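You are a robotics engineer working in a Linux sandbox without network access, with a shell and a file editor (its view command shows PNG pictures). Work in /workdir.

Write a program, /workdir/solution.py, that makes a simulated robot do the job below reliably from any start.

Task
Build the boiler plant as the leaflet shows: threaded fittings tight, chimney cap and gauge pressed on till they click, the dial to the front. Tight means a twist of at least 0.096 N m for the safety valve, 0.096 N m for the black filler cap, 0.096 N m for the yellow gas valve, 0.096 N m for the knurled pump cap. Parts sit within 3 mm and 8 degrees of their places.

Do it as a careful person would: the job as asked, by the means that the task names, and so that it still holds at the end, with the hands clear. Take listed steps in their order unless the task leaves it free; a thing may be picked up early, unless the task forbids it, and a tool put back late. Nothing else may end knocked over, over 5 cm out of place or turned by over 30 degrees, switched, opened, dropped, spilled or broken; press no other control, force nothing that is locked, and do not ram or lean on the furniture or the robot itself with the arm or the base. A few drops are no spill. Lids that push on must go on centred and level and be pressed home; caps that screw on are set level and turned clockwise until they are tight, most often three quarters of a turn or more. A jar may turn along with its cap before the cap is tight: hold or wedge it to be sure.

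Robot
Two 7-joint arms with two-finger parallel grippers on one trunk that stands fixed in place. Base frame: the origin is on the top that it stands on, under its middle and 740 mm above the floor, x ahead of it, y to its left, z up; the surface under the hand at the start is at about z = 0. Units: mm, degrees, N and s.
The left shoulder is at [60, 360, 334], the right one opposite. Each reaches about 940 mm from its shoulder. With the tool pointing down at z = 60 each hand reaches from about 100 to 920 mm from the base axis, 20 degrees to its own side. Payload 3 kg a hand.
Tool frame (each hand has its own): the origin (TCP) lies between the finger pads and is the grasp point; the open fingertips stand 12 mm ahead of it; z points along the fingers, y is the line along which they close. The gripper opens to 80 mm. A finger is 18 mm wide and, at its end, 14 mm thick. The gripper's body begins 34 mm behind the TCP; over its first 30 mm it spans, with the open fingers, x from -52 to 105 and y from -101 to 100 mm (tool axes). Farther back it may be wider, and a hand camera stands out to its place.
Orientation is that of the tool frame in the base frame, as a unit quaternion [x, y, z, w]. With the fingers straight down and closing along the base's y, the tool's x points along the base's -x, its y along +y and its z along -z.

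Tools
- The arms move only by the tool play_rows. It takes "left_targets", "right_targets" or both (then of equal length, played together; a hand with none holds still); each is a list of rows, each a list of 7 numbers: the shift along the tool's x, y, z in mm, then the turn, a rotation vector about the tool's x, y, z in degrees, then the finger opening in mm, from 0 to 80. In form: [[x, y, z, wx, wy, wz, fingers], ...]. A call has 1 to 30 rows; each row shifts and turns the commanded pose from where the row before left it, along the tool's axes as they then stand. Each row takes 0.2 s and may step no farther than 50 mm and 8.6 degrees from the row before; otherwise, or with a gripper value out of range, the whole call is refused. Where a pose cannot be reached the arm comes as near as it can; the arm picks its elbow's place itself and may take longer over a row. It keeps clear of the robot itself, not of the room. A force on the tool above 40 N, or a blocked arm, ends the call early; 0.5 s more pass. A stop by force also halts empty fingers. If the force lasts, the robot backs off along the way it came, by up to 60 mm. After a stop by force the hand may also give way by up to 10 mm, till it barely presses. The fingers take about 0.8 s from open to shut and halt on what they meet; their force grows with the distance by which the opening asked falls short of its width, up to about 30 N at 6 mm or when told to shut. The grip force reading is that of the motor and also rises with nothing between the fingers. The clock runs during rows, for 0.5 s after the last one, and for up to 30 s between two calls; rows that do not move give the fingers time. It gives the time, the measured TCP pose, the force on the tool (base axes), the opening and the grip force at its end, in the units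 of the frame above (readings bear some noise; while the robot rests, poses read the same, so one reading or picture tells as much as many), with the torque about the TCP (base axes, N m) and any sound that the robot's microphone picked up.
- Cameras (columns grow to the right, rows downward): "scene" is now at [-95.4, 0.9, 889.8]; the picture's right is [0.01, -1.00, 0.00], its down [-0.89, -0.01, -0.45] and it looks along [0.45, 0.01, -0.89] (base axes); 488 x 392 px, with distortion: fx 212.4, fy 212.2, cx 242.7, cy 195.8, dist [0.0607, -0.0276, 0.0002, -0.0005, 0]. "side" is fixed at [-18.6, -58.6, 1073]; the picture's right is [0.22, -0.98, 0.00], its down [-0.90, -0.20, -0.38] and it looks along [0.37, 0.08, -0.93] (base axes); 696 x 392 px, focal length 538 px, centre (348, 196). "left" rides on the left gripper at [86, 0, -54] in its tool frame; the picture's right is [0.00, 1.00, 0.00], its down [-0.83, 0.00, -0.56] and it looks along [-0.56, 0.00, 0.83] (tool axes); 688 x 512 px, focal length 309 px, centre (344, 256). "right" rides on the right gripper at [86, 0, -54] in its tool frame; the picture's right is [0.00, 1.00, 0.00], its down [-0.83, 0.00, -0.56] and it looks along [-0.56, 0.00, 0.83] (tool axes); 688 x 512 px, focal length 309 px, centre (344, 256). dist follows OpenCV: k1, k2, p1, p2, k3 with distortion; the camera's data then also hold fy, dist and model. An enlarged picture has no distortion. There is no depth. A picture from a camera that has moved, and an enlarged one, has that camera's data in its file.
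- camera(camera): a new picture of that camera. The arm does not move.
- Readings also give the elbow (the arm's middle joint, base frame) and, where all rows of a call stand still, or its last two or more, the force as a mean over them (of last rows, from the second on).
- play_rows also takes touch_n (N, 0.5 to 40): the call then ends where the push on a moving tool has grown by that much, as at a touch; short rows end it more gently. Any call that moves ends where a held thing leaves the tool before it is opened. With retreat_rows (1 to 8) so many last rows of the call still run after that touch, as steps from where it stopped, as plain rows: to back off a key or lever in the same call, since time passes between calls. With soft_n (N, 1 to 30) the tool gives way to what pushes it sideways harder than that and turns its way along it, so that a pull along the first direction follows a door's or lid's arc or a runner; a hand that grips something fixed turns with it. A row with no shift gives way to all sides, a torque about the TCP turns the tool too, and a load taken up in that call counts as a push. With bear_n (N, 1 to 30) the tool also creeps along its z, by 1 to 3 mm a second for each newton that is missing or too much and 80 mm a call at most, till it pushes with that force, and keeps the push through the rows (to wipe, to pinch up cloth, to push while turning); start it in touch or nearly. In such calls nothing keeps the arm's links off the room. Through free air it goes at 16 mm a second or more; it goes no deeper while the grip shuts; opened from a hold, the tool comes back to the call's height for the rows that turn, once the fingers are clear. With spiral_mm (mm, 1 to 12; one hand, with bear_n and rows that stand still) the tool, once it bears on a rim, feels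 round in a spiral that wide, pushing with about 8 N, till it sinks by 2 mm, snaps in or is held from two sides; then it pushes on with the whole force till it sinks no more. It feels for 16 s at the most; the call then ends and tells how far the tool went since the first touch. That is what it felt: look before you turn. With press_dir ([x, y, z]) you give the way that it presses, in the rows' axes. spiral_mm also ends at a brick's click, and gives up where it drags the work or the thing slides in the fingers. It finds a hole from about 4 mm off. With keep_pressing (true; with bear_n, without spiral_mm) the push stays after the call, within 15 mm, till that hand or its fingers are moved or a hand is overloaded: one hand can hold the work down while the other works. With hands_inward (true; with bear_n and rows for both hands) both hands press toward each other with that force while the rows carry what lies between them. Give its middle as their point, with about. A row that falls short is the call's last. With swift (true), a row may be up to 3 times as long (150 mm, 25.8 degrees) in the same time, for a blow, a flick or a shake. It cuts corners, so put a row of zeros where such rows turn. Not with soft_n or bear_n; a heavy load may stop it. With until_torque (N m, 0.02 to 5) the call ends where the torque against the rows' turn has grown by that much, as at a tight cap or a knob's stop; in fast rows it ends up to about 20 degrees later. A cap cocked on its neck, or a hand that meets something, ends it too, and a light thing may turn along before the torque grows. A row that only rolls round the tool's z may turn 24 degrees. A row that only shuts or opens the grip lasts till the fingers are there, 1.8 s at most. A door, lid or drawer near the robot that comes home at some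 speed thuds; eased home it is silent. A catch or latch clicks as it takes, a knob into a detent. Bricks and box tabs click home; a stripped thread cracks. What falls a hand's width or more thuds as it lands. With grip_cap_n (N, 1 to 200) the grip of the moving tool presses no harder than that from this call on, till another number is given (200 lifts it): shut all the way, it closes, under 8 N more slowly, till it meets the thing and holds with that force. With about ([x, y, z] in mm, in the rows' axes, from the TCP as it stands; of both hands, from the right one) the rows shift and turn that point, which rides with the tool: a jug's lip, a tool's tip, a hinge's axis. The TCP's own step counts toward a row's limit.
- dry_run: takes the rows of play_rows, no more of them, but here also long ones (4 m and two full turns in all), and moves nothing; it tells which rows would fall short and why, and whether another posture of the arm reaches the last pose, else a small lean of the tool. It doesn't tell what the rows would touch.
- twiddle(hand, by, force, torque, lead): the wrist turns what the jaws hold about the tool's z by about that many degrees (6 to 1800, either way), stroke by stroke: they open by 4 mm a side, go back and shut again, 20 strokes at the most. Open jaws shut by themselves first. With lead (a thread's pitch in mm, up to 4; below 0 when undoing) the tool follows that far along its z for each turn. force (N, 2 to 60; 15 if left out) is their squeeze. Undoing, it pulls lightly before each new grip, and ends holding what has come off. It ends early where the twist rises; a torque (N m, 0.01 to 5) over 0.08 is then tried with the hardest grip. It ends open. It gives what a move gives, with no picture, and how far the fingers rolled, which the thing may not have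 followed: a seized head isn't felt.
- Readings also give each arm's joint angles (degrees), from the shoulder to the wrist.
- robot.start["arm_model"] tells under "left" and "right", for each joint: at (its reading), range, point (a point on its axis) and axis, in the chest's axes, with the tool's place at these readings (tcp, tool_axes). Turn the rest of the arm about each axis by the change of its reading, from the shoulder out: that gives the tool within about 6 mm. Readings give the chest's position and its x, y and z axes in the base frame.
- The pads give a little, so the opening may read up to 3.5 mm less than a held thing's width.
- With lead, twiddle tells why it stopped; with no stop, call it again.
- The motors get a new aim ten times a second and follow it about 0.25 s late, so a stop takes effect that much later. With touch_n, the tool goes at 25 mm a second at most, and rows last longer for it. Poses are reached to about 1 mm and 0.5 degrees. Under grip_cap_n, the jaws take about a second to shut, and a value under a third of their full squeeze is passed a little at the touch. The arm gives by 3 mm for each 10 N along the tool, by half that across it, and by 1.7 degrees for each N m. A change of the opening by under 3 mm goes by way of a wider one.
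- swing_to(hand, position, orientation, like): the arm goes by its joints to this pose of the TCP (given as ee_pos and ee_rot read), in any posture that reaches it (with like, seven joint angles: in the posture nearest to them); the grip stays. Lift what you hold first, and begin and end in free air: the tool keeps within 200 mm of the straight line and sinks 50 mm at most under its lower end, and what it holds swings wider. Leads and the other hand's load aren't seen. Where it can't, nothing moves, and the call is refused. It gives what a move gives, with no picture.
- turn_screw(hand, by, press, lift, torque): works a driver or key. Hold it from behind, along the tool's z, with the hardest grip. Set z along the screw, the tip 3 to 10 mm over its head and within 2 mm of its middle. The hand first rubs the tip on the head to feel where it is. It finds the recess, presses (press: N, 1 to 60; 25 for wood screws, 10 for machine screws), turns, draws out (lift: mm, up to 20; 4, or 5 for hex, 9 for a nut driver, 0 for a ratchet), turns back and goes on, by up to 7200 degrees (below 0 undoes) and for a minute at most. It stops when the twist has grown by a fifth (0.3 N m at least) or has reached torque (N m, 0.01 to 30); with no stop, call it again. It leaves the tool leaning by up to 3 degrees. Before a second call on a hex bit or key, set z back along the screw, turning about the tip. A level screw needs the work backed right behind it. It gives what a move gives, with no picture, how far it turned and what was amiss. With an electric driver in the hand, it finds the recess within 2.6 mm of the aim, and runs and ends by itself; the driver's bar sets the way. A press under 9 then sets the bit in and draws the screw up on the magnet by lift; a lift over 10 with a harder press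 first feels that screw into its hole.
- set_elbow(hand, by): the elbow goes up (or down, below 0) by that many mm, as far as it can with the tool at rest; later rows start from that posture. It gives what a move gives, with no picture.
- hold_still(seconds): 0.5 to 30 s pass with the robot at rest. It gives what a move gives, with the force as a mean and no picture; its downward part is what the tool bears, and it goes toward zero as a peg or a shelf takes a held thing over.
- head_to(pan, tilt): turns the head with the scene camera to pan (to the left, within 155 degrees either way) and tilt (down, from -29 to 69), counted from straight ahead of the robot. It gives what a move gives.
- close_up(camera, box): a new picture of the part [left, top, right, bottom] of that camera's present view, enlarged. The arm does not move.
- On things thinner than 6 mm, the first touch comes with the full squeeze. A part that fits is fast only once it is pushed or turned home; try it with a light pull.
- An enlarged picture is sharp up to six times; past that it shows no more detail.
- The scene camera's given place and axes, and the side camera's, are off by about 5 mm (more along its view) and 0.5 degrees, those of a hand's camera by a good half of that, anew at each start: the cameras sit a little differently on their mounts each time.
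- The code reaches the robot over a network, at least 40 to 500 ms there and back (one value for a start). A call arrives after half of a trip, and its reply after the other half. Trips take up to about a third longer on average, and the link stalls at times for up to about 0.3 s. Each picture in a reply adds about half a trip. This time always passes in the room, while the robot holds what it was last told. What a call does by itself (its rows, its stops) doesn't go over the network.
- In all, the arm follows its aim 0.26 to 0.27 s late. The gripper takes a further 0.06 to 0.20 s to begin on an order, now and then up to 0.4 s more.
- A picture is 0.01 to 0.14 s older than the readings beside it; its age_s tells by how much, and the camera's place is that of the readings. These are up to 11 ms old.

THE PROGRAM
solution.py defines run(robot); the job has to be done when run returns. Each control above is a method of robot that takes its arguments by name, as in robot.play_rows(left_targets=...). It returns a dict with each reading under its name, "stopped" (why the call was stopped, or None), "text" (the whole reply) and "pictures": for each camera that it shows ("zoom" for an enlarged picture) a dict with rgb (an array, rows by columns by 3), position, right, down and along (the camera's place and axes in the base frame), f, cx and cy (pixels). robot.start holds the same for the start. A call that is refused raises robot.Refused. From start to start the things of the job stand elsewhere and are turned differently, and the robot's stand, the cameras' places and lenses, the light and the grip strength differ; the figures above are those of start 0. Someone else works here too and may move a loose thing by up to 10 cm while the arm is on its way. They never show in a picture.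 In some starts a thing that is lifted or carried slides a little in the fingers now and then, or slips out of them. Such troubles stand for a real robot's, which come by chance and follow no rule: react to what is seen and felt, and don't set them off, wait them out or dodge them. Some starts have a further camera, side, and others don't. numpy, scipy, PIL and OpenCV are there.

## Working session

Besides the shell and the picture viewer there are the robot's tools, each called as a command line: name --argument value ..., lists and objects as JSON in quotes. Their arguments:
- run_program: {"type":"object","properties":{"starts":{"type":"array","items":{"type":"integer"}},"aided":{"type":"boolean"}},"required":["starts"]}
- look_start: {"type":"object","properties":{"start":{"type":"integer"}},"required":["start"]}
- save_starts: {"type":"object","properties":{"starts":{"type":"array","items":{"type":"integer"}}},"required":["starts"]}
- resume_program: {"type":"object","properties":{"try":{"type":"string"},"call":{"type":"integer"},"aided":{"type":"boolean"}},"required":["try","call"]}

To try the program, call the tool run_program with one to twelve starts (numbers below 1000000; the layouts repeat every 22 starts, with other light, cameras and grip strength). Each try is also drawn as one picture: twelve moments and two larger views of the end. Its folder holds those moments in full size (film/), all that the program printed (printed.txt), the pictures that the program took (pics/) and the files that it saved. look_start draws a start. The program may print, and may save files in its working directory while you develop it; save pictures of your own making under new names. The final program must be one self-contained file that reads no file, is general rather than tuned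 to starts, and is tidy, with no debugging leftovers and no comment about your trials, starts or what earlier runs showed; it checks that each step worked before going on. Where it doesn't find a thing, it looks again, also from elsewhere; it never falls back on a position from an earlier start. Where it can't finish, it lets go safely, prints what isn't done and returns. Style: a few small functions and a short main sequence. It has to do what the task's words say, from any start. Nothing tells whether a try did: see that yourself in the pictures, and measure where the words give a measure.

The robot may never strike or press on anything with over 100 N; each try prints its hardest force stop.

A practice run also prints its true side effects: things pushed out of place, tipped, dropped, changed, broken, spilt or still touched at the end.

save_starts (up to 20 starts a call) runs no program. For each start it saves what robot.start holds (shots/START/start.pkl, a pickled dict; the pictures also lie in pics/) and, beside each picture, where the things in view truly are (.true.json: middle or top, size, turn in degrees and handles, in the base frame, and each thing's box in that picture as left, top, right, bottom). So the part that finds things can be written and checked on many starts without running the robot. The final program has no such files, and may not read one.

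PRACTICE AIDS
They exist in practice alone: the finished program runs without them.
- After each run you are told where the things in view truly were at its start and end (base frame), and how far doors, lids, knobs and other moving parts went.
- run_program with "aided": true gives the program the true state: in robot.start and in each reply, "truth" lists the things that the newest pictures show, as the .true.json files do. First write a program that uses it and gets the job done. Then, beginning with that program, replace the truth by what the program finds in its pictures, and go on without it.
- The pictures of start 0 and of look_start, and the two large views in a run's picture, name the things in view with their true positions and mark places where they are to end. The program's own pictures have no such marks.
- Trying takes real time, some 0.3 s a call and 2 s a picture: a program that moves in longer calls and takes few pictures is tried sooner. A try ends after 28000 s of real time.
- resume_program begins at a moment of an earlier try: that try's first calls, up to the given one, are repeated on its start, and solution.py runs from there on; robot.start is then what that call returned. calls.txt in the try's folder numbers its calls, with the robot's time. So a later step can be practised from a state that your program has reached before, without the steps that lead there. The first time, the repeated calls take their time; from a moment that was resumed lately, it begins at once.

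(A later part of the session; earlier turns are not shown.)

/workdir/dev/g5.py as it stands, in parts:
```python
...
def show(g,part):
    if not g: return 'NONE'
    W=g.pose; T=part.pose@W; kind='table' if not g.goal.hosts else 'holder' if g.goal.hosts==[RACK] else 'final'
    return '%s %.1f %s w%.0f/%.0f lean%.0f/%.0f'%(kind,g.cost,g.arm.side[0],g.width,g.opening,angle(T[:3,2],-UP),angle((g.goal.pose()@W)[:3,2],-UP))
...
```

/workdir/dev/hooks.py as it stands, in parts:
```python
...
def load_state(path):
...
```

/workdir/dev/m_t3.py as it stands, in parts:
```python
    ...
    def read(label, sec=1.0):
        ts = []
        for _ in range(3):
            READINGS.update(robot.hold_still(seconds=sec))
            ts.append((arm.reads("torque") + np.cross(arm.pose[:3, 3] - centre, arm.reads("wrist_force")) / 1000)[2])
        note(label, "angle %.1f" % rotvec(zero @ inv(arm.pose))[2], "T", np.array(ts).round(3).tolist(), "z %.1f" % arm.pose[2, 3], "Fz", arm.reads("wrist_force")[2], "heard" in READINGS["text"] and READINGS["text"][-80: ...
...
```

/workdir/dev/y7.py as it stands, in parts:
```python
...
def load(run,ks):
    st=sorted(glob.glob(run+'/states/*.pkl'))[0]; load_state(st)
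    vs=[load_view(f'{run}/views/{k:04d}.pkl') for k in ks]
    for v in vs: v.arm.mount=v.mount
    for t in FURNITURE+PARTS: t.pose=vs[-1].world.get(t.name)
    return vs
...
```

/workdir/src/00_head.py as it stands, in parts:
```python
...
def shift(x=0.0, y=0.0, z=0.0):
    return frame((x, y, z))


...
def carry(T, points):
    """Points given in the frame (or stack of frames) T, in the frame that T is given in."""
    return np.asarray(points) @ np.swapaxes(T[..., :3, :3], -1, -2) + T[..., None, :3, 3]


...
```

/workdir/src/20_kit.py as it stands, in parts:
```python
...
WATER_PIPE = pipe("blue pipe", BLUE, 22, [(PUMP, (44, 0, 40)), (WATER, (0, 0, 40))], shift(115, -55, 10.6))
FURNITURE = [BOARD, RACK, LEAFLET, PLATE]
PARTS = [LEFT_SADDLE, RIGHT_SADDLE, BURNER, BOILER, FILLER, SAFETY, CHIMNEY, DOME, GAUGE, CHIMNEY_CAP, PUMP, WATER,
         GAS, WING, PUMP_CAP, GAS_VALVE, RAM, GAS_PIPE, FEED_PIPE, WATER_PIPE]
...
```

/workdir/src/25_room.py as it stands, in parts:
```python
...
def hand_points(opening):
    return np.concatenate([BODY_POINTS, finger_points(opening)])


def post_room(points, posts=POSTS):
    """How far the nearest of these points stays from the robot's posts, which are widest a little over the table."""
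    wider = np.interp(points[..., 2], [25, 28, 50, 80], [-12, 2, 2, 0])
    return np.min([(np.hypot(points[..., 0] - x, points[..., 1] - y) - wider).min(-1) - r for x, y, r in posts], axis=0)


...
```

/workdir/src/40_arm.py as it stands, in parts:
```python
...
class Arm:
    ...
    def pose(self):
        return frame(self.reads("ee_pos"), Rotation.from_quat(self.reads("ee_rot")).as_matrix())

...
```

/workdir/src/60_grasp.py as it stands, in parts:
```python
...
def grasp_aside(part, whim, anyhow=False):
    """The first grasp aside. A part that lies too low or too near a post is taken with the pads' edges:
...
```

```bash
cd /workdir; for s in 54 98 10; do echo == $s; awk '/ROUND 0/{p=1} p' runs/039_start$s/log.txt | grep -v "view \|choose\|guess\|flip\|travel" | cut -c1-230 | sed 's/\[ *[0-9]* cpu *[0-9]* t/[/' | grep -v "play r" | tail -42; done
```

```text
== 54
[ 216.8]   play l 4  [ 476.9 -172.7   53.3] F [-0.2  1.   0. ] T [0.01 0.   0.01] w 67.9 
[ 216.8] sight white pipe 0.43 260 2 1 [0.48 0.09 0.18] [ 0.64 -0.29  0.76] | 0.31 d[-0.02 -0.2   0.04] tilt 0.1 yaw 0.1
[ 225.1]   play l 3  [ 476.2 -172.2   52.1] F [-0.9  0.8 -0.2] T [0.   0.   0.04] w 67.9 
[ 227.7]   play l 9 {'touch_n': 5} [ 476.5 -171.6   42. ] F [-0.1  0.2  3.4] T [ 0.   -0.02  0.02] w 67.9 
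[ 227.7] lowered white pipe [0.19 0.54 0.44]
[ 229.1]   play l 1  [ 476.6 -170.8   41.1] F [ 0.7 -0.3  1.8] T [-0.07  0.01  0.03] w 74.1 
[ 231.1]   play l 6  [ 468.1 -173.4   72.3] F [0.  0.5 0.6] T [0.   0.02 0.04] w 74.0 
[ 235.8]   play l 17  [ 230.2 -190.4  120.4] F [-0.6 -0.5 -0.2] T [0.01 0.03 0.03] w 74.0 
[ 242.7]   play l 25  [369.1 578.2 360.3] F [-0.2 -0.6 -0.8] T [0.04 0.03 0.01] w 74.0 
[ 249.5] inspect filler cap 0.56 0.94 [ 248. -252.   21.] tilt 0 d[ 1.   -0.08  0.54] tilt 2.7 yaw 2.5
[ 249.5] PLAN filler cap 6.61 left 19.30 35.30 [-0.    0.   21.56] lean 0 []
[ 265.7]   play l 30  [ 249.  -249.1   49.2] F [-0.3 -0.4  0. ] T [ 0.01 -0.03 -0.02] w 35.0 
[ 265.7] hover filler cap 0.54 126.00 d[-0.44 -0.14  0.21] tilt 0.0 yaw -0.0
[ 268.0]   play l 3  [ 247.4 -251.7   47.6] F [ 0.  -0.1  1.1] T [-0.01  0.    0.01] w 35.0 
[ 269.8]   play l 5 {'touch_n': 5} [ 247.5 -251.7   33.6] F [0.1 0.7 0.4] T [ 0.01  0.   -0.03] w 35.0 
[ 271.2]   play l 1  [ 247.3 -251.7   33.5] F [ 0.1 -0.1  0.6] T [-0.03 -0.01 -0.02] w 17.9 
[ 271.2] gripped filler cap 17.9 19.30 -0.52 -0.15 0.88 26.2
[ 273.6]   play l 8 {'touch_n': 12} [ 247.5 -251.    57.1] F [-0.3  0.1  0.3] T [ 0.01 -0.02 -0.05] w 17.9 
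[ 276.9]   play l 11  [ 304.6 -371.5   55.3] F [-0.1 -0.4 -0.6] T [0.03 0.02 0.03] w 17.9 
[ 279.9]   play l 12 {'touch_n': 3} [ 304.5 -372.4   32.4] F [ 0.2 -0.3  1. ] T [0.01 0.01 0.02] w 17.9 row 11: touch; 
[ 281.1]   play l 1  [ 304.5 -372.4   32.4] F [-0.5  0.2 -0.3] T [-0.01 -0.01 -0.01] w 23.9 
[ 282.7]   play l 4  [ 304.8 -372.5   52.5] F [-1.   0.   0.1] T [0.01 0.   0.01] w 23.9 
[ 282.7] ROUND 1
[ 290.4]   play l 34  [486.6 519.9 362.1] F [0.1 0.1 0.2] T [0.02 0.   0.01] w 23.9 
[ 292.0]   play l 34  [374.2 582.  358. ] F [ 0.   1.2 -0.7] T [0.02 0.02 0.04] w 23.9 
[ 304.1] inspect blue pipe 0.38 0.41 [ 191. -334.    6.] tilt 92 d[0.03 0.49 1.85] tilt 0.4 yaw -0.4
[ 304.1] PLAN blue pipe 15.04 left 11.90 27.90 [-8.98 11.25 34.97] lean 25 []
[ 311.7] DRY left 18 0 [ 188. -317.   17.] (row 18: meet the robot's body; 3.0 mm and 0.0 degrees; another posture of the arm reaches the last pose)
[ 311.7] DRY left 18 70 [ 188. -317.   17.] (row 18: meet the robot's body; 3.0 mm and 0.0 degrees; another posture of the arm reaches the last pose)
[ 320.1]   play l 36  [ 229.2 -280.3   96.4] F [ 0.3 -0.5 -0.3] T [ 0.    0.02 -0.02] w 28.0 
[ 323.3]   play l 36  [ 198.5 -312.5   34.7] F [-0.4 -1.   0.4] T [ 0.02 -0.01 -0.01] w 28.0 
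[ 323.3] DRY left 23 0 [246. -68.  18.] (row 1: meet the robot's body; 4.0 mm and 0.0 degrees; another posture of the arm reaches the last pose)
[ 323.3] DRY left 26 70 [246. -68.  18.] (row 1: meet the robot's body; 4.0 mm and 0.0 degrees; another posture of the arm reaches the last pose)
[ 323.3] DRY left 17 150 [246. -68.  18.] (row 1: meet the robot's body; 4.0 mm and 0.0 degrees; another posture of the arm reaches the last pose)
[ 323.3] DRY left 23 0 [246. -68.  18.] (row 1: meet the robot's body; 4.0 mm and 0.0 degrees; another posture of the arm reaches the last pose)
[ 323.3] DRY left 26 70 [246. -68.  18.] (row 1: meet the robot's body; 4.0 mm and 0.0 degrees; another posture of the arm reaches the last pose)
[ 323.3] DRY left 17 150 [246. -68.  18.] (row 1: meet the robot's body; 4.0 mm and 0.0 degrees; another posture of the arm reaches the last pose)
[ 323.3] DRY left 23 0 [246. -68.  18.] (row 1: meet the robot's body; 4.0 mm and 0.0 degrees; another posture of the arm reaches the last pose)
[ 323.3] DRY left 26 70 [246. -68.  18.] (row 1: meet the robot's body; 4.0 mm and 0.0 degrees; another posture of the arm reaches the last pose)
[ 323.3] DRY left 17 150 [246. -68.  18.] (row 1: meet the robot's body; 4.0 mm and 0.0 degrees; another posture of the arm reaches the last pose)
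[ 323.3] NOGRASP blue pipe [ 191. -334.    6.]
[ 323.3] TROUBLE the blue pipe cannot be moved aside
== 98
[ 303.0]   play l 37  [ 446.9 -284.4  126. ] F [-0.1  0.1  0.4] T [ 0.03  0.05 -0.01] w 39.0 
[ 305.3]   play l 37  [ 343.2 -346.7   54.6] F [-0.5  0.2 -0.6] T [ 0.03 -0.03 -0.04] w 39.0 
[ 305.3] hover pump cap 0.45 173.00 d[0.28 0.76 0.61] tilt 0.6 yaw 0.0
[ 308.0]   play l 3  [ 340.3 -350.1   53.3] F [ 0.4 -0.4 -0.3] T [-0.03  0.03 -0.02] w 39.0 
[ 310.1]   play l 6 {'touch_n': 5} [ 340.8 -350.3   35.2] F [ 0.6  0.7 -1.1] T [0.   0.   0.01] w 39.0 
[ 311.5]   play l 1  [ 340.9 -350.3   35.4] F [ 1.3 -0.4  0.7] T [ 0.01  0.01 -0.02] w 22.3 
[ 311.5] gripped pump cap 22.3 23.40 -0.73 -0.82 0.07 26.0
[ 314.1]   play l 8 {'touch_n': 12} [ 342.  -350.7   59.3] F [ 0.8 -0.6 -1.2] T [0.01 0.02 0.01] w 22.3 
[ 318.0]   play l 13  [ 259.2 -221.    56.6] F [-0.2  0.  -1. ] T [ 0.01  0.   -0.01] w 22.3 
[ 321.0]   play l 11 {'touch_n': 3} [ 261.  -219.    35.3] F [-1.3 -0.6 -0.5] T [-0.01  0.02  0.01] w 22.3 row 10: touch; 
[ 322.6]   play l 1  [ 261.1 -219.    35.2] F [-0.8  0.1 -0.2] T [-0.03  0.02 -0.04] w 28.1 
[ 324.4]   play l 5  [ 260.9 -219.4   60.2] F [-0.8 -0.4 -0.5] T [ 0.    0.01 -0.01] w 28.1 
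[ 324.4] ROUND 1
[ 328.1]   play l 11  [ 228.6 -269.1  109.6] F [0.2 0.5 0.2] T [-0.01  0.01  0.01] w 28.1 
[ 335.6]   play l 27  [369.4 579.7 360.4] F [-0.3 -1.  -1. ] T [-0.01  0.05  0.  ] w 28.1 
[ 341.8] inspect blue pipe 0.45 0.71 [ 192. -333.    6.] tilt 92 d[ 0.21  0.36 -0.11] tilt 0.2 yaw 0.0
[ 341.8] NOGRASP blue pipe [ 192. -333.    6.]
[ 341.8] TROUBLE the blue pipe cannot be moved aside
[ 341.8] BLOCKERS ['pump cap']
[ 354.2] inspect pump cap 0.44 0.70 [ 260. -220.   23.] tilt 0 d[-0.19 -0.17 -0.39] tilt 0.4 yaw 9.0
[ 354.2] PLAN pump cap 5.75 left 23.40 39.40 [ 0.   -0.   24.13] lean 0 []
[ 370.9]   play l 30  [ 261.9 -220.5   54.4] F [-0.5 -0.2  0.9] T [ 0.    0.02 -0.03] w 39.0 
[ 370.9] hover pump cap 0.50 49.00 d[0.56 1.08 0.16] tilt 0.1 yaw -0.0
[ 373.5]   play l 3  [ 259.2 -218.2   53.6] F [0.4 0.1 0.7] T [-0.02 -0.04  0.03] w 39.0 
[ 375.6]   play l 6 {'touch_n': 5} [ 259.8 -220.9   34.4] F [0.5 0.1 0.5] T [ 0.    0.   -0.01] w 39.0 
[ 376.9]   play l 1  [ 259.8 -220.9   34.6] F [-0.1  0.4  0.7] T [ 0.02 -0.01  0.01] w 22.2 
[ 376.9] gripped pump cap 22.2 23.40 0.98 -1.16 -0.53 26.1
[ 379.4]   play l 8 {'touch_n': 12} [ 259.1 -220.2   59.8] F [-0.7  0.1 -0.5] T [ 0.02  0.02 -0.01] w 22.2 
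[ 383.8]   play l 15  [ 335.8 -357.1   54.7] F [ 0.1 -0.7 -1.1] T [ 0.   -0.03 -0.01] w 22.2 
[ 386.8]   play l 11 {'touch_n': 3} [ 334.4 -356.2   34.9] F [ 0.4 -0.5  1.1] T [ 0.02 -0.01 -0.01] w 22.2 row 10: touch; 
[ 388.1]   play l 1  [ 334.4 -356.2   34.8] F [-0.3  0.1 -0.3] T [ 0.01 -0.03 -0.01] w 28.0 
[ 389.9]   play l 5  [ 335.3 -355.9   58.9] F [-0.2  0.6 -0.8] T [0.02 0.   0.01] w 28.0 
[ 389.9] ROUND 2
[ 394.1]   play l 13  [ 228.4 -270.9  113. ] F [-0.3  0.3  0.1] T [0.02 0.05 0.01] w 28.0 
[ 401.6]   play l 27  [369.6 580.4 359.3] F [ 0.  -0.1 -0.3] T [ 0.03 -0.05 -0.01] w 28.0 
[ 407.7] inspect blue pipe 0.44 0.72 [ 192. -333.    6.] tilt 92 d[-0.16 -0.13  0.23] tilt 0.1 yaw 0.0
[ 407.7] PLAN blue pipe 15.64 left 11.90 27.90 [-8.96 11.26 34.96] lean 25 []
[ 416.9] DRY left 18 0 [ 189. -316.   17.] (row 18: meet the robot's body; 6.0 mm and 0.0 degrees; no clear posture reaches the last pose from here; it does with the tool
[ 416.9] DRY left 18 70 [ 189. -316.   17.] (row 18: meet the robot's body; 6.0 mm and 0.0 degrees; no clear posture reaches the last pose from here; it does with the tool
[ 416.9] DRY left 19 150 [ 189. -316.   17.] (row 19: meet the robot's body; 5.0 mm and 0.0 degrees; no clear posture reaches the last pose from here; it does with the tool
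[ 416.9] NOGRASP blue pipe [ 192. -333.    6.]
[ 416.9] TROUBLE the blue pipe cannot be moved aside
== 10
[ 292.1]   play l 8 {'touch_n': 12} [ 247.2 -251.1   57.8] F [0.2 0.7 0.5] T [0.   0.   0.03] w 18.1 
[ 298.6]   play l 27  [ 260.5 -206.2   52.8] F [ 0.  -0.1 -1.2] T [-0.01 -0.01 -0.01] w 18.1 
[ 301.6]   play l 11 {'touch_n': 3} [ 260.7 -207.2   31.2] F [-1.2  0.8  0.2] T [-0.01 -0.01 -0.01] w 18.1 row 11: touch; 
[ 302.8]   play l 1  [ 260.8 -207.2   31.2] F [-0.3 -0.3  0.2] T [0.   0.02 0.02] w 24.0 
[ 304.6]   play l 5  [ 261.5 -208.3   51.8] F [ 0.   0.2 -0.3] T [ 0.01 -0.03 -0.04] w 24.0 
[ 311.8]   play l 33  [410.5 554.8 344.1] F [0.7 0.1 0.5] T [ 0.01  0.01 -0.02] w 24.0 
[ 313.2]   play l 33  [370.9 580.4 360. ] F [ 0.3 -0.4 -0.4] T [-0.03  0.01  0.01] w 24.0 
[ 323.3] inspect pump cap 0.44 0.75 [ 341. -350.   23.] tilt 0 d[-0.33  0.48  0.25] tilt 0.7 yaw 37.3
[ 323.3] PLAN pump cap 3.95 left 23.40 39.40 [-0.    0.   20.54] lean 0 []
[ 340.6]   play l 33  [ 345.7 -347.8   88.5] F [ 0.3 -0.5  0.1] T [ 0.02 -0.02  0.02] w 38.9 
[ 342.0]   play l 33  [ 346.1 -347.6   52.7] F [ 0.5 -0.7 -0.8] T [-0.01  0.01 -0.01] w 38.9 
[ 342.0] hover pump cap 0.45 171.00 d[-1.01  0.85  0.59] tilt 0.4 yaw 0.0
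[ 344.3]   play l 4  [ 340.6 -349.7   52.6] F [-0.3  0.1 -0.8] T [ 0.    0.01 -0.04] w 38.9 
[ 346.5]   play l 7 {'touch_n': 5} [ 340.2 -349.8   30.9] F [0.5 0.  0.1] T [-0.02  0.    0.  ] w 38.9 
[ 347.8]   play l 1  [ 340.3 -349.9   31.2] F [0.2 0.1 0.4] T [-0.05  0.03  0.01] w 22.7 
[ 347.8] gripped pump cap 22.7 23.40 -0.64 0.48 -0.08 24.9
[ 350.2]   play l 8 {'touch_n': 12} [ 340.3 -349.2   56.1] F [0.2 0.  1.6] T [0.01 0.   0.02] w 22.7 
[ 352.1]   play l 4  [ 348.7 -356.6   53. ] F [-0.6 -0.6 -1.2] T [0.02 0.03 0.01] w 22.7 
[ 355.1]   play l 12 {'touch_n': 3} [ 350.4 -356.    31.1] F [-0.1  0.4  0.2] T [0.01 0.01 0.02] w 22.7 row 11: touch; 
[ 356.3]   play l 1  [ 350.4 -356.1   31. ] F [-0.1  0.   0.2] T [ 0.02 -0.01  0.  ] w 28.4 
[ 358.1]   play l 5  [ 350.7 -356.    57.7] F [ 0.6  0.7 -0.2] T [0.03 0.   0.02] w 28.4 
[ 358.1] ROUND 1
[ 366.1]   play l 33  [446.4 543.4 363.9] F [-0.1  0.2  0.4] T [0.01 0.02 0.  ] w 28.4 
[ 368.2]   play l 33  [366.7 579.8 365.2] F [0.3 0.  0.4] T [ 0.01 -0.02 -0.02] w 28.4 
[ 380.4] inspect blue pipe 0.48 0.40 [ 193. -334.    6.] tilt 92 d[-0.11 -0.04 -0.22] tilt 0.3 yaw 0.0
[ 380.4] PLAN blue pipe 16.25 left 11.90 27.90 [-8.97 11.25 34.95] lean 25 []
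[ 396.4]   play l 34  [ 198.2 -311.6   95.7] F [-0.8 -0.2  0.9] T [-0.02 -0.03  0.03] w 28.4 
[ 398.0]   play l 34  [ 199.1 -311.6   38.8] F [0.7 0.  0.8] T [ 0.02 -0.01  0.04] w 28.4 
[ 398.0] hover blue pipe 0.55 246.00 d[0.33 0.55 1.41] tilt 0.2 yaw -0.0
[ 400.4]   play l 4  [ 195.1 -312.    31.7] F [ 0.1  0.8 -0.8] T [ 0.04 -0.01  0.01] w 28.4 
[ 402.4]   play l 6 {'touch_n': 5} [ 189.2 -315.7   18.8] F [ 0.8  0.  -0.6] T [-0.01 -0.01  0.03] w 28.4 
[ 403.8]   play l 1  [ 189.1 -315.7   18.8] F [ 0.1 -0.1  0.4] T [ 0.03 -0.01 -0.02] w 10.1 
[ 403.8] gripped blue pipe 10.1 11.90 0.05 0.73 2.15 25.3
[ 406.2]   play l 8 {'touch_n': 12} [ 198.2 -313.4   44.3] F [ 0.6 -0.1 -0.6] T [ 0.01  0.02 -0.02] w 10.1 
[ 410.2]   play l 14  [ 347.  -160.1   49.8] F [-0.2  0.1  0.5] T [-0.03  0.01  0.  ] w 10.1 
[ 413.1]   play l 11 {'touch_n': 3} [ 346.9 -160.    29.6] F [-0.2 -0.4 -0.1] T [ 0.02 -0.02 -0.01] w 10.1 row 10: touch; 
[ 414.2]   play l 1  [ 347.8 -159.9   29.2] F [-0.2  1.3 -0.1] T [ 0.04  0.   -0.04] w 16.8 
[ 416.0]   play l 5  [ 354.1 -153.4   48.4] F [-0.3 -0.5  0. ] T [0.04 0.01 0.02] w 16.8 
[ 420.1]   play l 14  [ 331.4 -105.9  121.1] F [-0.2  0.7 -0.6] T [-0.02 -0.02  0.01] w 16.8 
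[ 424.5]   play l 14  [ 420.1 -159.9  121.3] F [ 0.3  0.  -0.6] T [0.   0.02 0.04] w 16.8 
[ 424.5] inspect blue pipe 0.52 0.41 [ 352. -177.   17.] tilt 92 d[-1.31  1.06 -1.2 ] tilt 1.8 yaw -0.0
[ 431.7]   play l 28  [365.1 578.2 361.5] F [-0.3 -0.4 -0.1] T [-0.01 -0.02 -0.01] w 16.8 
```

```bash
cd /workdir && sed -n 1,184p src/20_kit.py; ls runs/039_start98/states runs/039_start98/views | tail -5; cat dev/g5.py | head -30
```

```text
# ---------------------------------------------------------------- the kit

class Thing:
    """Something on the table. Its pose is None until it has been found."""

    def __init__(self, name, *pieces, turns=1):
        self.name, self.shape, self.pose = name, Shape(*pieces), None
        self.twins = turn("z", np.arange(turns) * 360 / turns)

    @property
    def middle(self):
        return carry(self.pose, [self.shape.middle])[0]


class Part(Thing):
    """A part of the plant.

    grips: the pairs of faces that the pads can hold. holder: where its holder on the board has it.
    seat: the one or two things that it stands on, each with the point there that it comes to.
    depth: how far it goes in or over, and thread: how much of that by turning. finish: "screw" or "click".
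    """

    def __init__(self, name, *pieces, grips, seat, depth, thread=0, finish=None, holder=None, turns=24):
        super().__init__(name, *pieces, turns=turns)
        self.grips, self.seat, self.depth, self.thread, self.finish = grips, seat, depth, thread, finish
        self.holder, self.hosts, self.round = holder, [host for host, _ in seat], turns > 2
        self.built = self.fast = False

    @property
    def place(self):
        points = np.array([carry(host.pose, [point])[0] for host, point in self.seat])
        x, y, _ = points[1] - points[0] if len(points) > 1 else PLATE.pose[:3, 0]
        return frame(points.mean(0)) @ turn("z", np.degrees(np.arctan2(y, x)))


def faces(width, low, high, half_breadth=0, turned=HERE, x=0):
    """Pairs of faces to grip: the frame midway (y runs across them), the width, half the height and breadth."""
    frames = shift(x, 0, (low + high) / 2) @ turned.reshape(-1, 4, 4)
    return [(midway, width, (high - low) / 2, half_breadth) for midway in frames]


def stud(material, radius, high):
    return lathe(material, [0, 0, radius - 1, 0, radius, 1, radius, high, 0, high], sides=16)


def nut(across, low, high, pose=HERE):
    return rod(BRASS, across / 2, low, high, pose, 6, 0.8)


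def saddle(name, x):
    return Part(name, block(BLACK, 9.85, 29.75, 0, 34), lathe(STEEL, [3, 34, 3, 44.3, 1.5, 46, 0, 46], sides=16),
                grips=faces(19.7, 1, 33, 16, QUARTER) + faces(59.5, 1, 33, 9),
                seat=[(PLATE, (x, 45, 7.6))], depth=6, turns=2)


def pipe(name, colour, half, seat, holder):
    pieces = [rod(colour, 5.95, 9.7 - half, half - 9.7, shift(z=36) @ turn("y", 90))]
    for side in (HERE, turn("z", 180)):
        leg = side @ shift(half)
        bend = [leg @ shift(-8.9, 0, 27.1) @ turn("y", -a) @ shift(8.9) for a in (0, 22.5, 45, 67.5, 90)]
        pieces += [lathe(BRASS, [0, 0, 1.75, 0, 2.85, 1, 2.85, 8], leg, 16), nut(11.4, 7.65, 16, leg),
                   sweep(COPPER, 2.46, [leg @ shift(z=15)] + bend + [bend[-1] @ shift(z=2)])]
    grips = (faces(11.9, 36, 36, half - 10, turn("x", np.add.outer([0, 90], range(-26, 27, 13)).ravel()))
             + faces(11.4, 8, 15.5, 3, QUARTER, half) + faces(2 * half + 4.9, 17, 31, 0, QUARTER))
    return Part(name, *pieces, grips=grips, seat=seat, depth=8, holder=holder @ QUARTER, turns=2)


def boiler_pieces():
    along = shift(z=28.4) @ turn("y", 90)
    pieces = [rod(LAGGING, 28.45, -81.7, 81.7, along, 36), socket(COPPER, 6.3, 0.8, 13.6, 3.5, shift(-19, -39.1)),
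              rod(COPPER, 3.5, 15, 35, shift(-19, 0, 7.7) @ turn("x", 90), 12)]
    pieces += [lathe(BRASS, [28.4, x - 2.5, 28.75, x - 2.5, 28.75, x + 2.5, 28.4, x + 2.5], along, 36)
               for x in (-79.1, -46, 28, 79.1)]
    for end in (HERE, turn("z", 180)):
        pieces += [lathe(COPPER, [28, 81.7, 28, 88, 26, 90, 0, 90], end @ along, 36),
                   block(BRASS, 8, 19.85, 0, 4, end @ shift(88.2)), block(BRASS, 4.2, 14, 4, 11.4, end @ shift(88.2)),
                   lathe(BRASS, [3.35, 0, 9.5, 0, 9.5, 4.2, 3.35, 4.2, 3.35, 0], end @ shift(102))]
    for x, r in ((-68, 9), (9, 10)):
        pieces += [lathe(BRASS, [14, 52, 14, 58.9, r, 58.9], shift(x)),
                   lathe(COPPER, [r, 58.9, r, 70.1, r - 2.3, 72.4, 0, 72.4], shift(x))]
    return pieces + [socket(COPPER, 7.8, 55, 65.7, hole, shift(x)) for x, hole in ((-28, 4.3), (45, 4.3), (76, 3.85))]


RIM = [3.67, 8, 3.67, 13.7, 1.4, 13.7, 0, 12.3, 0, 8]
POCKETS = [(-102, 45, 10.45, 30.45), (102, 45, 10.45, 30.45), (0, 45, 66.45, 17.45), (-90, -54.1, 25.45, 25.45),
           (25, -58, 52.45, 12.45)]
RINGS = [(-125, 85, 4.2), (-125, 25, 4.2), (-55, 85, 3.8), (-55, 25, 4.2), (-55, -35, 3.9), (31, -92, 5.2),
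         (35, 91.5, 3.2), (35, 38.5, 3.2), (115, 87, 3.2), (115, 23, 3.2), (115, -33, 3.2), (115, -77, 3.2)]
PAGE = shift(0, -75, 5.5) @ turn("x", 60) @ shift(y=150)

PLATE = Thing("bedplate", block(ENAMEL, 139.4, 89.3, 0, 7.6), block(BRASS, 35, 6, 7.9, 8.1, shift(65, -14)),
              *[fence(STEEL, a, b, RIM, shift(x, y)) for x, y, a, b in POCKETS],
              lathe(STEEL, np.add(RIM, [22.4, 0] * 5), shift(113.2, -58), 48))
BOARD = Thing("plain board", block(WOOD, 164.6, 119.55, 0, 10))
RACK = Thing("board with holders", block(WOOD, 164.6, 119.55, 0, 10),
             *[lathe(WOOD, [r + 5.7, 10, r + 5.7, 18.2, r, 18.2, r, 10], shift(x, y), 16) for x, y, r in RINGS])
LEAFLET = Thing("leaflet", fence(PAPER, 211, 150, [0, -1, 0, 0, -150, 0], PAGE), block(GREEN, 211, 150, -4, -1, PAGE),
                block(GREEN, 211, 78, 0, 4))

LEFT_SADDLE, RIGHT_SADDLE = saddle("left saddle", -102), saddle("right saddle", 102)
BURNER = Part("burner", fence(BRASS, 65.5, 16.8, [-16.8, 0, 0, 0, 0, 19.7, -4, 19.7]),
              block(WHITE, 61.1, 13.2, 19.7, 19.9), socket(BRASS, 6.3, 7, 47.6, 3.5, shift(-56, -46.1)),
              rod(BRASS, 3.9, 16, 41, shift(-56, 0, 11.8) @ turn("x", 90), 12),
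              grips=faces(33.6, 1, 19, 25), seat=[(PLATE, (0, 45, 8))], depth=6, turns=1)
BOILER = Part("boiler", *boiler_pieces(), grips=faces(56.9, 28.4, 28.4, 20),
              seat=[(LEFT_SADDLE, (0, 0, 34.8)), (RIGHT_SADDLE, (0, 0, 34.8))], depth=12, turns=1)
FILLER = Part("filler cap", stud(STEEL, 3.9, 6.9),
              lathe(BLACK, [0, 6.9, 8.6, 6.9, 9.65, 7.9, 9.65, 18.8, 8.35, 20.2, 0, 20.2]),
              grips=faces(19.3, 8, 18.8), seat=[(BOILER, (45, 0, 58.8))], depth=7, thread=3, finish="screw",
              holder=shift(-125, 25, 11.3))
SAFETY = Part("safety valve", stud(BRASS, 4, 6.7), nut(16, 6.7, 17.2), rod(STEEL, 1.25, 37, 43, sides=12),
              lathe(BRASS, [6, 17.2, 6, 33.2, 6.9, 33.2, 6.9, 37.1, 0, 37.1]),
              grips=faces(13.8, 27, 37) + faces(18.4, 7.5, 16.5), seat=[(BOILER, (-28, 0, 59))],
              depth=7, thread=3, finish="screw", holder=shift(-125, 85, 11.5))
DIAL = shift(z=40.2) @ turn("x", 90)
GAUGE = Part("gauge", stud(BRASS, 3.5, 8), nut(12.9, 8, 16.2), lathe(BRASS, [3.8, 16.2, 3.8, 24.5], sides=16),
             lathe(BRASS, [0, -7, 15, -7, 16.4, -5.6, 16.4, 5.7, 16.9, 5.7, 16.9, 6.4, 15, 6.4], DIAL, 32),
             lathe(WHITE, [15, 6.4, 0, 6.4], DIAL, 32),
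             grips=faces(13.4, 30, 51, 10) + faces(33.4, 40.2, 40.2, 6, turn("y", range(-50, 51, 25)) @ QUARTER),
             seat=[(BOILER, (76, 0, 57.7))], depth=8, finish="click", holder=shift(-55, 85, 10.2), turns=1)
CHIMNEY = Part("chimney", lathe(BLACK, [9.3, 0, 11.9, 0, 11.9, 52.1, 10.5, 52.1, 10.5, 59, 9.5, 60, 8.5, 60, 9.3, 0]),
               grips=faces(23.8, 26, 52), seat=[(BOILER, (-68, 0, 59.5))], depth=13.5)
DOME = Part("dome", lathe(BRASS, [0, 14, 10.4, 14, 10.4, 0, 15, 0] + [
    v for a in np.radians(range(0, 91, 15)) for v in (15 * np.cos(a), 18.3 + 11.8 * np.sin(a))]),
    grips=faces(30, 1, 19), seat=[(BOILER, (9, 0, 58.9))], depth=13.5)
CHIMNEY_CAP = Part("chimney cap", lathe(COPPER, [11, 0, 13.4, 0, 13.4, 9.25, 15.3, 12.2, 15.3, 13.2, 12, 14.15,
                                                 11, 14.15, 11, 0]),
                   grips=faces(30.6, 9, 14) + faces(26.8, 0.5, 9), seat=[(CHIMNEY, (0, 0, 51.9))],
                   depth=8, finish="click")
WATER = Part("water tank", lathe(BLUE, [0, 0, 22, 0, 22, 35, 20, 37.6, 6, 40], sides=36),
             socket(BRASS, 6.3, 39, 47.6, 3.5), grips=faces(44, 12, 35), seat=[(PLATE, (113.2, -58, 8))], depth=6)
PUMP = Part("pump", block(COPPER, 51.8, 11.8, 0, 19), socket(COPPER, 7.2, 19, 28.7, 4, shift(-8)),
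            socket(COPPER, 8.4, 19, 41.5, 5.35, shift(21)),
            *[socket(COPPER, 6.3, 19, 47.6, 3.45, shift(x)) for x in (-44, 44)],
            grips=faces(23.6, 1, 18.5, 25) + faces(37.7, 25, 41.5, 0, QUARTER, 31.45),
            seat=[(PLATE, (25, -58, 8.5))], depth=6, turns=1)
GAS = Part("gas tank", block(RED, 24.8, 24.8, 0, 6), lathe(RED, [23, 6, 23, 43.3, 20, 48.5, 7, 53], sides=36),
           socket(BRASS, 7.85, 51, 60.5, 4.3), socket(BRASS, 6.3, 29.7, 47.6, 3.5, shift(34)),
           rod(BRASS, 3.1, 22, 29, shift(z=33.2) @ turn("y", 90), 12),
           grips=faces(46, 8, 43, 0, turn("z", range(-60, 61, 15))), seat=[(PLATE, (-90, -54.1, 8.5))],
           depth=6, turns=1)
WING = Part("wing valve", stud(STEEL, 3.55, 7.4), rod(STEEL, 6.1, 7.4, 19, bevel=1.05),
            grips=faces(12.2, 8.5, 18) + faces(7.1, 1, 7), seat=[(PUMP, (-8, 0, 20.7))], depth=8,
            holder=shift(-55, -35, 10.8))
PUMP_CAP = Part("pump cap", lathe(BRASS, [0, 22, 7.6, 22, 7.6, 0, 11.4, 0, 11.4, 12.3, 11.7, 12.3, 11.7, 23.5,
                                          10.5, 25.2, 0, 25.2]),
                grips=faces(23.4, 8, 23.5), seat=[(PUMP, (-8, 0, 20.5))], depth=20, thread=3, finish="screw")
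GAS_VALVE = Part("gas valve", stud(BRASS, 4, 6.6), nut(13, 6.6, 14.1), lathe(STEEL, [3.4, 14.1, 3.4, 21.1], sides=16),
                 lathe(YELLOW, [0, 21.1, 10.6, 21.1, 11.7, 22.1, 11.7, 29.4, 10.35, 30.7, 0, 30.7]),
                 grips=faces(23.4, 22, 29.4), seat=[(GAS, (0, 0, 53.9))], depth=7, thread=3, finish="screw",
                 holder=shift(-55, 25, 11.6))
RAM = Part("pump ram", stud(STEEL, 5, 30.2), lathe(BLACK, [5, 30.2, 8, 33.2, 8, 43.3, 6.5, 46.3, 0, 46.3]),
           grips=faces(16, 33.2, 43.3), seat=[(PUMP, (21, 0, 19))], depth=22.5, holder=shift(31, -92, 10))
GAS_PIPE = pipe("yellow pipe", YELLOW, 26.5, [(GAS, (34, 0, 40)), (BURNER, (-56, -46.1, 40))], shift(35, 65, 10.6))
FEED_PIPE = pipe("white pipe", WHITE, 32, [(PUMP, (-44, 0, 40)), (BOILER, (-19, -39.1, 6))], shift(115, 55, 10.6))
WATER_PIPE = pipe("blue pipe", BLUE, 22, [(PUMP, (44, 0, 40)), (WATER, (0, 0, 40))], shift(115, -55, 10.6))

FURNITURE = [BOARD, RACK, LEAFLET, PLATE]
PARTS = [LEFT_SADDLE, RIGHT_SADDLE, BURNER, BOILER, FILLER, SAFETY, CHIMNEY, DOME, GAUGE, CHIMNEY_CAP, PUMP, WATER,
         GAS, WING, PUMP_CAP, GAS_VALVE, RAM, GAS_PIPE, FEED_PIPE, WATER_PIPE]


def standing():
    """The things whose places on the table are known."""
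    return [thing for thing in FURNITURE + PARTS if thing.pose is not None]


def loose():
    return [part for part in PARTS if part.pose is not None and not part.built]


@contextmanager
def posed(poses):
    """For a thought's length, parts have these poses; afterwards all are as they were."""
    before = [part.pose for part in PARTS]
    for part, pose in poses.items():
        part.pose = pose
    try:
        yield
    finally:
        for part, pose in zip(PARTS, before):
            part.pose = pose
0037.pkl
0038.pkl
0039.pkl
0040.pkl
0041.pkl
# hard parts: which have no grasp at all with only the furniture round them
exec(open('/workdir/dev/lib.py').read())
boot(0)
def show(g,part):
    if not g: return 'NONE'
    W=g.pose; T=part.pose@W; kind='table' if not g.goal.hosts else 'holder' if g.goal.hosts==[RACK] else 'final'
    return '%s %.1f %s w%.0f/%.0f lean%.0f/%.0f'%(kind,g.cost,g.arm.side[0],g.width,g.opening,angle(T[:3,2],-UP),angle((g.goal.pose()@W)[:3,2],-UP))
if __name__=='__main__':
  for n in map(int,sys.argv[1:]):
    load_state(f'data/state{n}.pkl')
    for part in PARTS:
        r=post_room(part.middle[None],POSTS[:2])+80; r0=np.hypot(*part.middle[:2])
        if min(r,r0)<170 or part.middle[0]>560:
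            with posed({p:None for p in PARTS if p is not part}):
                t=time.process_time(); g=first_plan(part,itertools.islice(table_goals(part),0,None,3))
                if not g or g.cost>12: print(n,part.name,part.middle.round(),'r %.0f t%.0f'%(r,angle(part.pose[:3,2],UP)),show(g,part),'%.1fs'%(time.process_time()-t),flush=True)
```

```bash
cd /workdir && export OMP_NUM_THREADS=1 OPENBLAS_NUM_THREADS=1 && cat > tmp/q2.py <<'E'
exec(open('/workdir/dev/g5.py').read().split("if __name__")[0])
import pickle
d=pickle.load(open('runs/039_start98/views/0041.pkl','rb'))
load_state(sorted(glob.glob('runs/039_start98/states/*'))[0])
for t in FURNITURE+PARTS:
    if d['world'][t.name] is not None: t.pose=d['world'][t.name]
P=WATER_PIPE; print(P.middle,P.pose.round(2))
base=P.pose
for dx in (0,-2,-4):
  P.pose=shift(dx*.98,dx*.2)@base
  for POST_GAP in (18.5,20,21.5,23):
    t=time.process_time(); g=grasp_aside(P,0,True)
    if g:
        T=P.pose@g.pose
        pts=carry(T,hand_points(g.opening)); k=np.argmin([post_room(p[None]) for p in pts])
        print(dx,POST_GAP,show(g,P),g.pose[:3,3].round(1),T[:3,3].round(1),'room %.1f'%post_room(pts),hand_points(g.opening)[k].round(),pts[k].round(),T[:3,0].round(2),T[:3,2].round(2),'%.0fs'%(time.process_time()-t),flush=True)
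    else: print(dx,POST_GAP,'none','%.0fs'%(time.process_time()-t),flush=True)
E
python3 tmp/q2.py; grep -h "DRY" runs/03[6-9]*/log.txt | grep "robot's body" | cut -c24-150 | sort | uniq | head -60
```

```text
[ 191.64 -333.26    6.39] [[  -0.75   -0.02   -0.67  205.6 ]
 [  -0.67    0.03    0.75 -348.89]
 [   0.      1.     -0.03    7.1 ]
 [   0.      0.      0.      1.  ]]
0 18.5 table 15.6 l w12/28 lean25/25 [-9.  11.3 35. ] [ 188.8 -316.5   17.1] room 18.5 [-53. -17. -41.] [ 153. -323.   76.] [ 0.68  0.59 -0.43] [-0.3  -0.31 -0.9 ] 5s
0 20 table 15.4 l w12/28 lean25/25 [-10.3  11.2  34.2] [ 190.3 -316.2   17.1] room 20.0 [-53. -17. -41.] [ 155. -322.   76.] [ 0.68  0.59 -0.43] [-0.3  -0.31 -0.9 ] 3s
0 21.5 table 14.5 l w12/28 lean25/25 [-11.6  12.2  33.4] [ 191.7 -315.9   18.1] room 21.6 [-53. -17. -41.] [ 156. -322.   77.] [ 0.68  0.59 -0.43] [-0.3  -0.31 -0.9 ] 11s
0 23 none 11s
-2 18.5 table 15.6 l w12/28 lean25/25 [-11.6  12.2  33.4] [ 189.8 -316.3   18.1] room 19.6 [-53. -17. -41.] [ 154. -322.   77.] [ 0.68  0.59 -0.43] [-0.3  -0.31 -0.9 ] 9s
-2 20 table 15.6 l w12/28 lean25/25 [-11.6  12.2  33.4] [ 189.8 -316.3   18.1] room 19.6 [-53. -17. -41.] [ 154. -322.   77.] [ 0.68  0.59 -0.43] [-0.3  -0.31 -0.9 ] 7s
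-2 21.5 none 11s
-2 23 none 6s
-4 18.5 none 12s
-4 20 none 13s
-4 21.5 none 5s
-4 23 none 0s
DRY left 15 70 [324. 331.  27.] (row 12: meet the robot's body; 5.0 mm and 0.0 degrees; another posture of the arm reaches the 
DRY left 17 0 [202. 335.  40.] (row 17: meet the robot's body; 5.0 mm and 0.0 degrees; no clear posture reaches the last pose f
DRY left 17 150 [246. -68.  18.] (row 1: meet the robot's body; 4.0 mm and 0.0 degrees; another posture of the arm reaches the 
DRY left 18 0 [ 188. -317.   17.] (row 18: meet the robot's body; 3.0 mm and 0.0 degrees; another posture of the arm reaches th
DRY left 18 0 [ 189. -316.   17.] (row 18: meet the robot's body; 4.0 mm and 0.0 degrees; no clear posture reaches the last pos
DRY left 18 0 [ 189. -316.   17.] (row 18: meet the robot's body; 6.0 mm and 0.0 degrees; no clear posture reaches the last pos
DRY left 18 0 [ 189. -321.   17.] (row 18: meet the robot's body; 3.0 mm and 0.0 degrees; another posture of the arm reaches th
DRY left 18 0 [ 190. -317.   17.] (row 18: meet the robot's body; 5.0 mm and 0.0 degrees; no clear posture reaches the last pos
DRY left 18 150 [ 386. -181.   41.] (row 13: meet the robot's body; 20.0 mm and 16.0 degrees; another posture of the arm reache
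DRY left 18 150 [324. 331.  27.] (row 15: meet the robot's body; 11.0 mm and 0.0 degrees; another posture of the arm reaches th
DRY left 18 150 [366. 307.  28.] (row 1: meet the robot's body; 3.0 mm and 0.0 degrees; another posture of the arm reaches the 
DRY left 18 70 [ 188. -317.   17.] (row 18: meet the robot's body; 3.0 mm and 0.0 degrees; another posture of the arm reaches t
DRY left 18 70 [ 188. -317.   17.] (row 18: meet the robot's body; 5.0 mm and 0.0 degrees; no clear posture reaches the last po
DRY left 18 70 [ 189. -316.   17.] (row 18: meet the robot's body; 4.0 mm and 0.0 degrees; no clear posture reaches the last po
DRY left 18 70 [ 189. -316.   17.] (row 18: meet the robot's body; 6.0 mm and 0.0 degrees; no clear posture reaches the last po
DRY left 18 70 [ 190. -317.   17.] (row 18: meet the robot's body; 3.0 mm and 0.0 degrees; another posture of the arm reaches t
DRY left 18 70 [ 325. -401.   31.] (row 18: meet the robot's body; 10.0 mm and 0.0 degrees; no clear posture reaches the last p
DRY left 19 0 [ 325. -401.   31.] (row 19: meet the robot's body; 10.0 mm and 0.0 degrees; no clear posture reaches the last po
DRY left 19 150 [ 189. -316.   17.] (row 19: meet the robot's body; 5.0 mm and 0.0 degrees; no clear posture reaches the last p
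DRY left 19 150 [ 272. -465.   31.] (row 19: meet the robot's body; 15.0 mm and 0.0 degrees; no clear posture reaches the last 
DRY left 19 70 [ 272. -465.   31.] (row 19: meet the robot's body; 15.0 mm and 0.0 degrees; no clear posture reaches the last p
DRY left 19 70 [202. 335.  40.] (row 19: meet the robot's body; 5.0 mm and 0.0 degrees; no clear posture reaches the last pose 
DRY left 20 0 [ 272. -465.   31.] (row 20: meet the robot's body; 15.0 mm and 0.0 degrees; no clear posture reaches the last po
DRY left 20 0 [325. 330.  26.] (row 17: meet the robot's body; 5.0 mm and 0.0 degrees; another posture of the arm reaches the l
DRY left 20 150 [ 325. -401.   31.] (row 20: meet the robot's body; 10.0 mm and 0.0 degrees; no clear posture reaches the last 
DRY left 21 0 [215. 471.  26.] (row 11: meet the robot's body; 7.0 mm and 3.0 degrees; another posture of the arm reaches the l
DRY left 22 70 [325. 330.  26.] (row 19: meet the robot's body; 17.0 mm and 0.0 degrees; another posture of the arm reaches the
DRY left 23 0 [246. -68.  18.] (row 1: meet the robot's body; 4.0 mm and 0.0 degrees; another posture of the arm reaches the la
DRY left 23 150 [202. 335.  40.] (row 23: meet the robot's body; 5.0 mm and 0.0 degrees; no clear posture reaches the last pose
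DRY left 24 0 [ 272. -465.   29.] (row 24: meet the robot's body; 8.0 mm and 0.0 degrees; no clear posture reaches the last pos
DRY left 24 0 [ 386. -181.   41.] (row 20: meet the robot's body; 44.0 mm and 1.0 degrees; another posture of the arm reaches t
DRY left 25 150 [325. 330.  26.] (row 21: meet the robot's body; 23.0 mm and 0.0 degrees; another posture of the arm reaches th
DRY left 25 70 [ 272. -465.   29.] (row 25: meet the robot's body; 8.0 mm and 0.0 degrees; no clear posture reaches the last po
DRY left 26 150 [ 272. -465.   29.] (row 26: meet the robot's body; 10.0 mm and 0.0 degrees; no clear posture reaches the last 
DRY left 26 70 [246. -68.  18.] (row 1: meet the robot's body; 4.0 mm and 0.0 degrees; another posture of the arm reaches the l
DRY left 28 70 [ 386. -181.   41.] (row 24: meet the robot's body; 28.0 mm and 1.0 degrees; another posture of the arm reaches 
DRY left 29 0 [366. 307.  28.] (row 1: meet the robot's body; 3.0 mm and 0.0 degrees; another posture of the arm reaches the la
DRY left 29 70 [366. 307.  28.] (row 1: meet the robot's body; 3.0 mm and 0.0 degrees; another posture of the arm reaches the l
DRY right 16 150 [ 262. -272.   26.] (row 13: meet the robot's body; 42.0 mm and 0.0 degrees; another posture of the arm reache
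DRY right 23 0 [ 262. -272.   26.] (row 15: meet the robot's body; 10.0 mm and 4.0 degrees; another posture of the arm reaches 
DRY right 26 70 [ 262. -272.   26.] (row 20: meet the robot's body; 5.0 mm and 1.0 degrees; another posture of the arm reaches 
```

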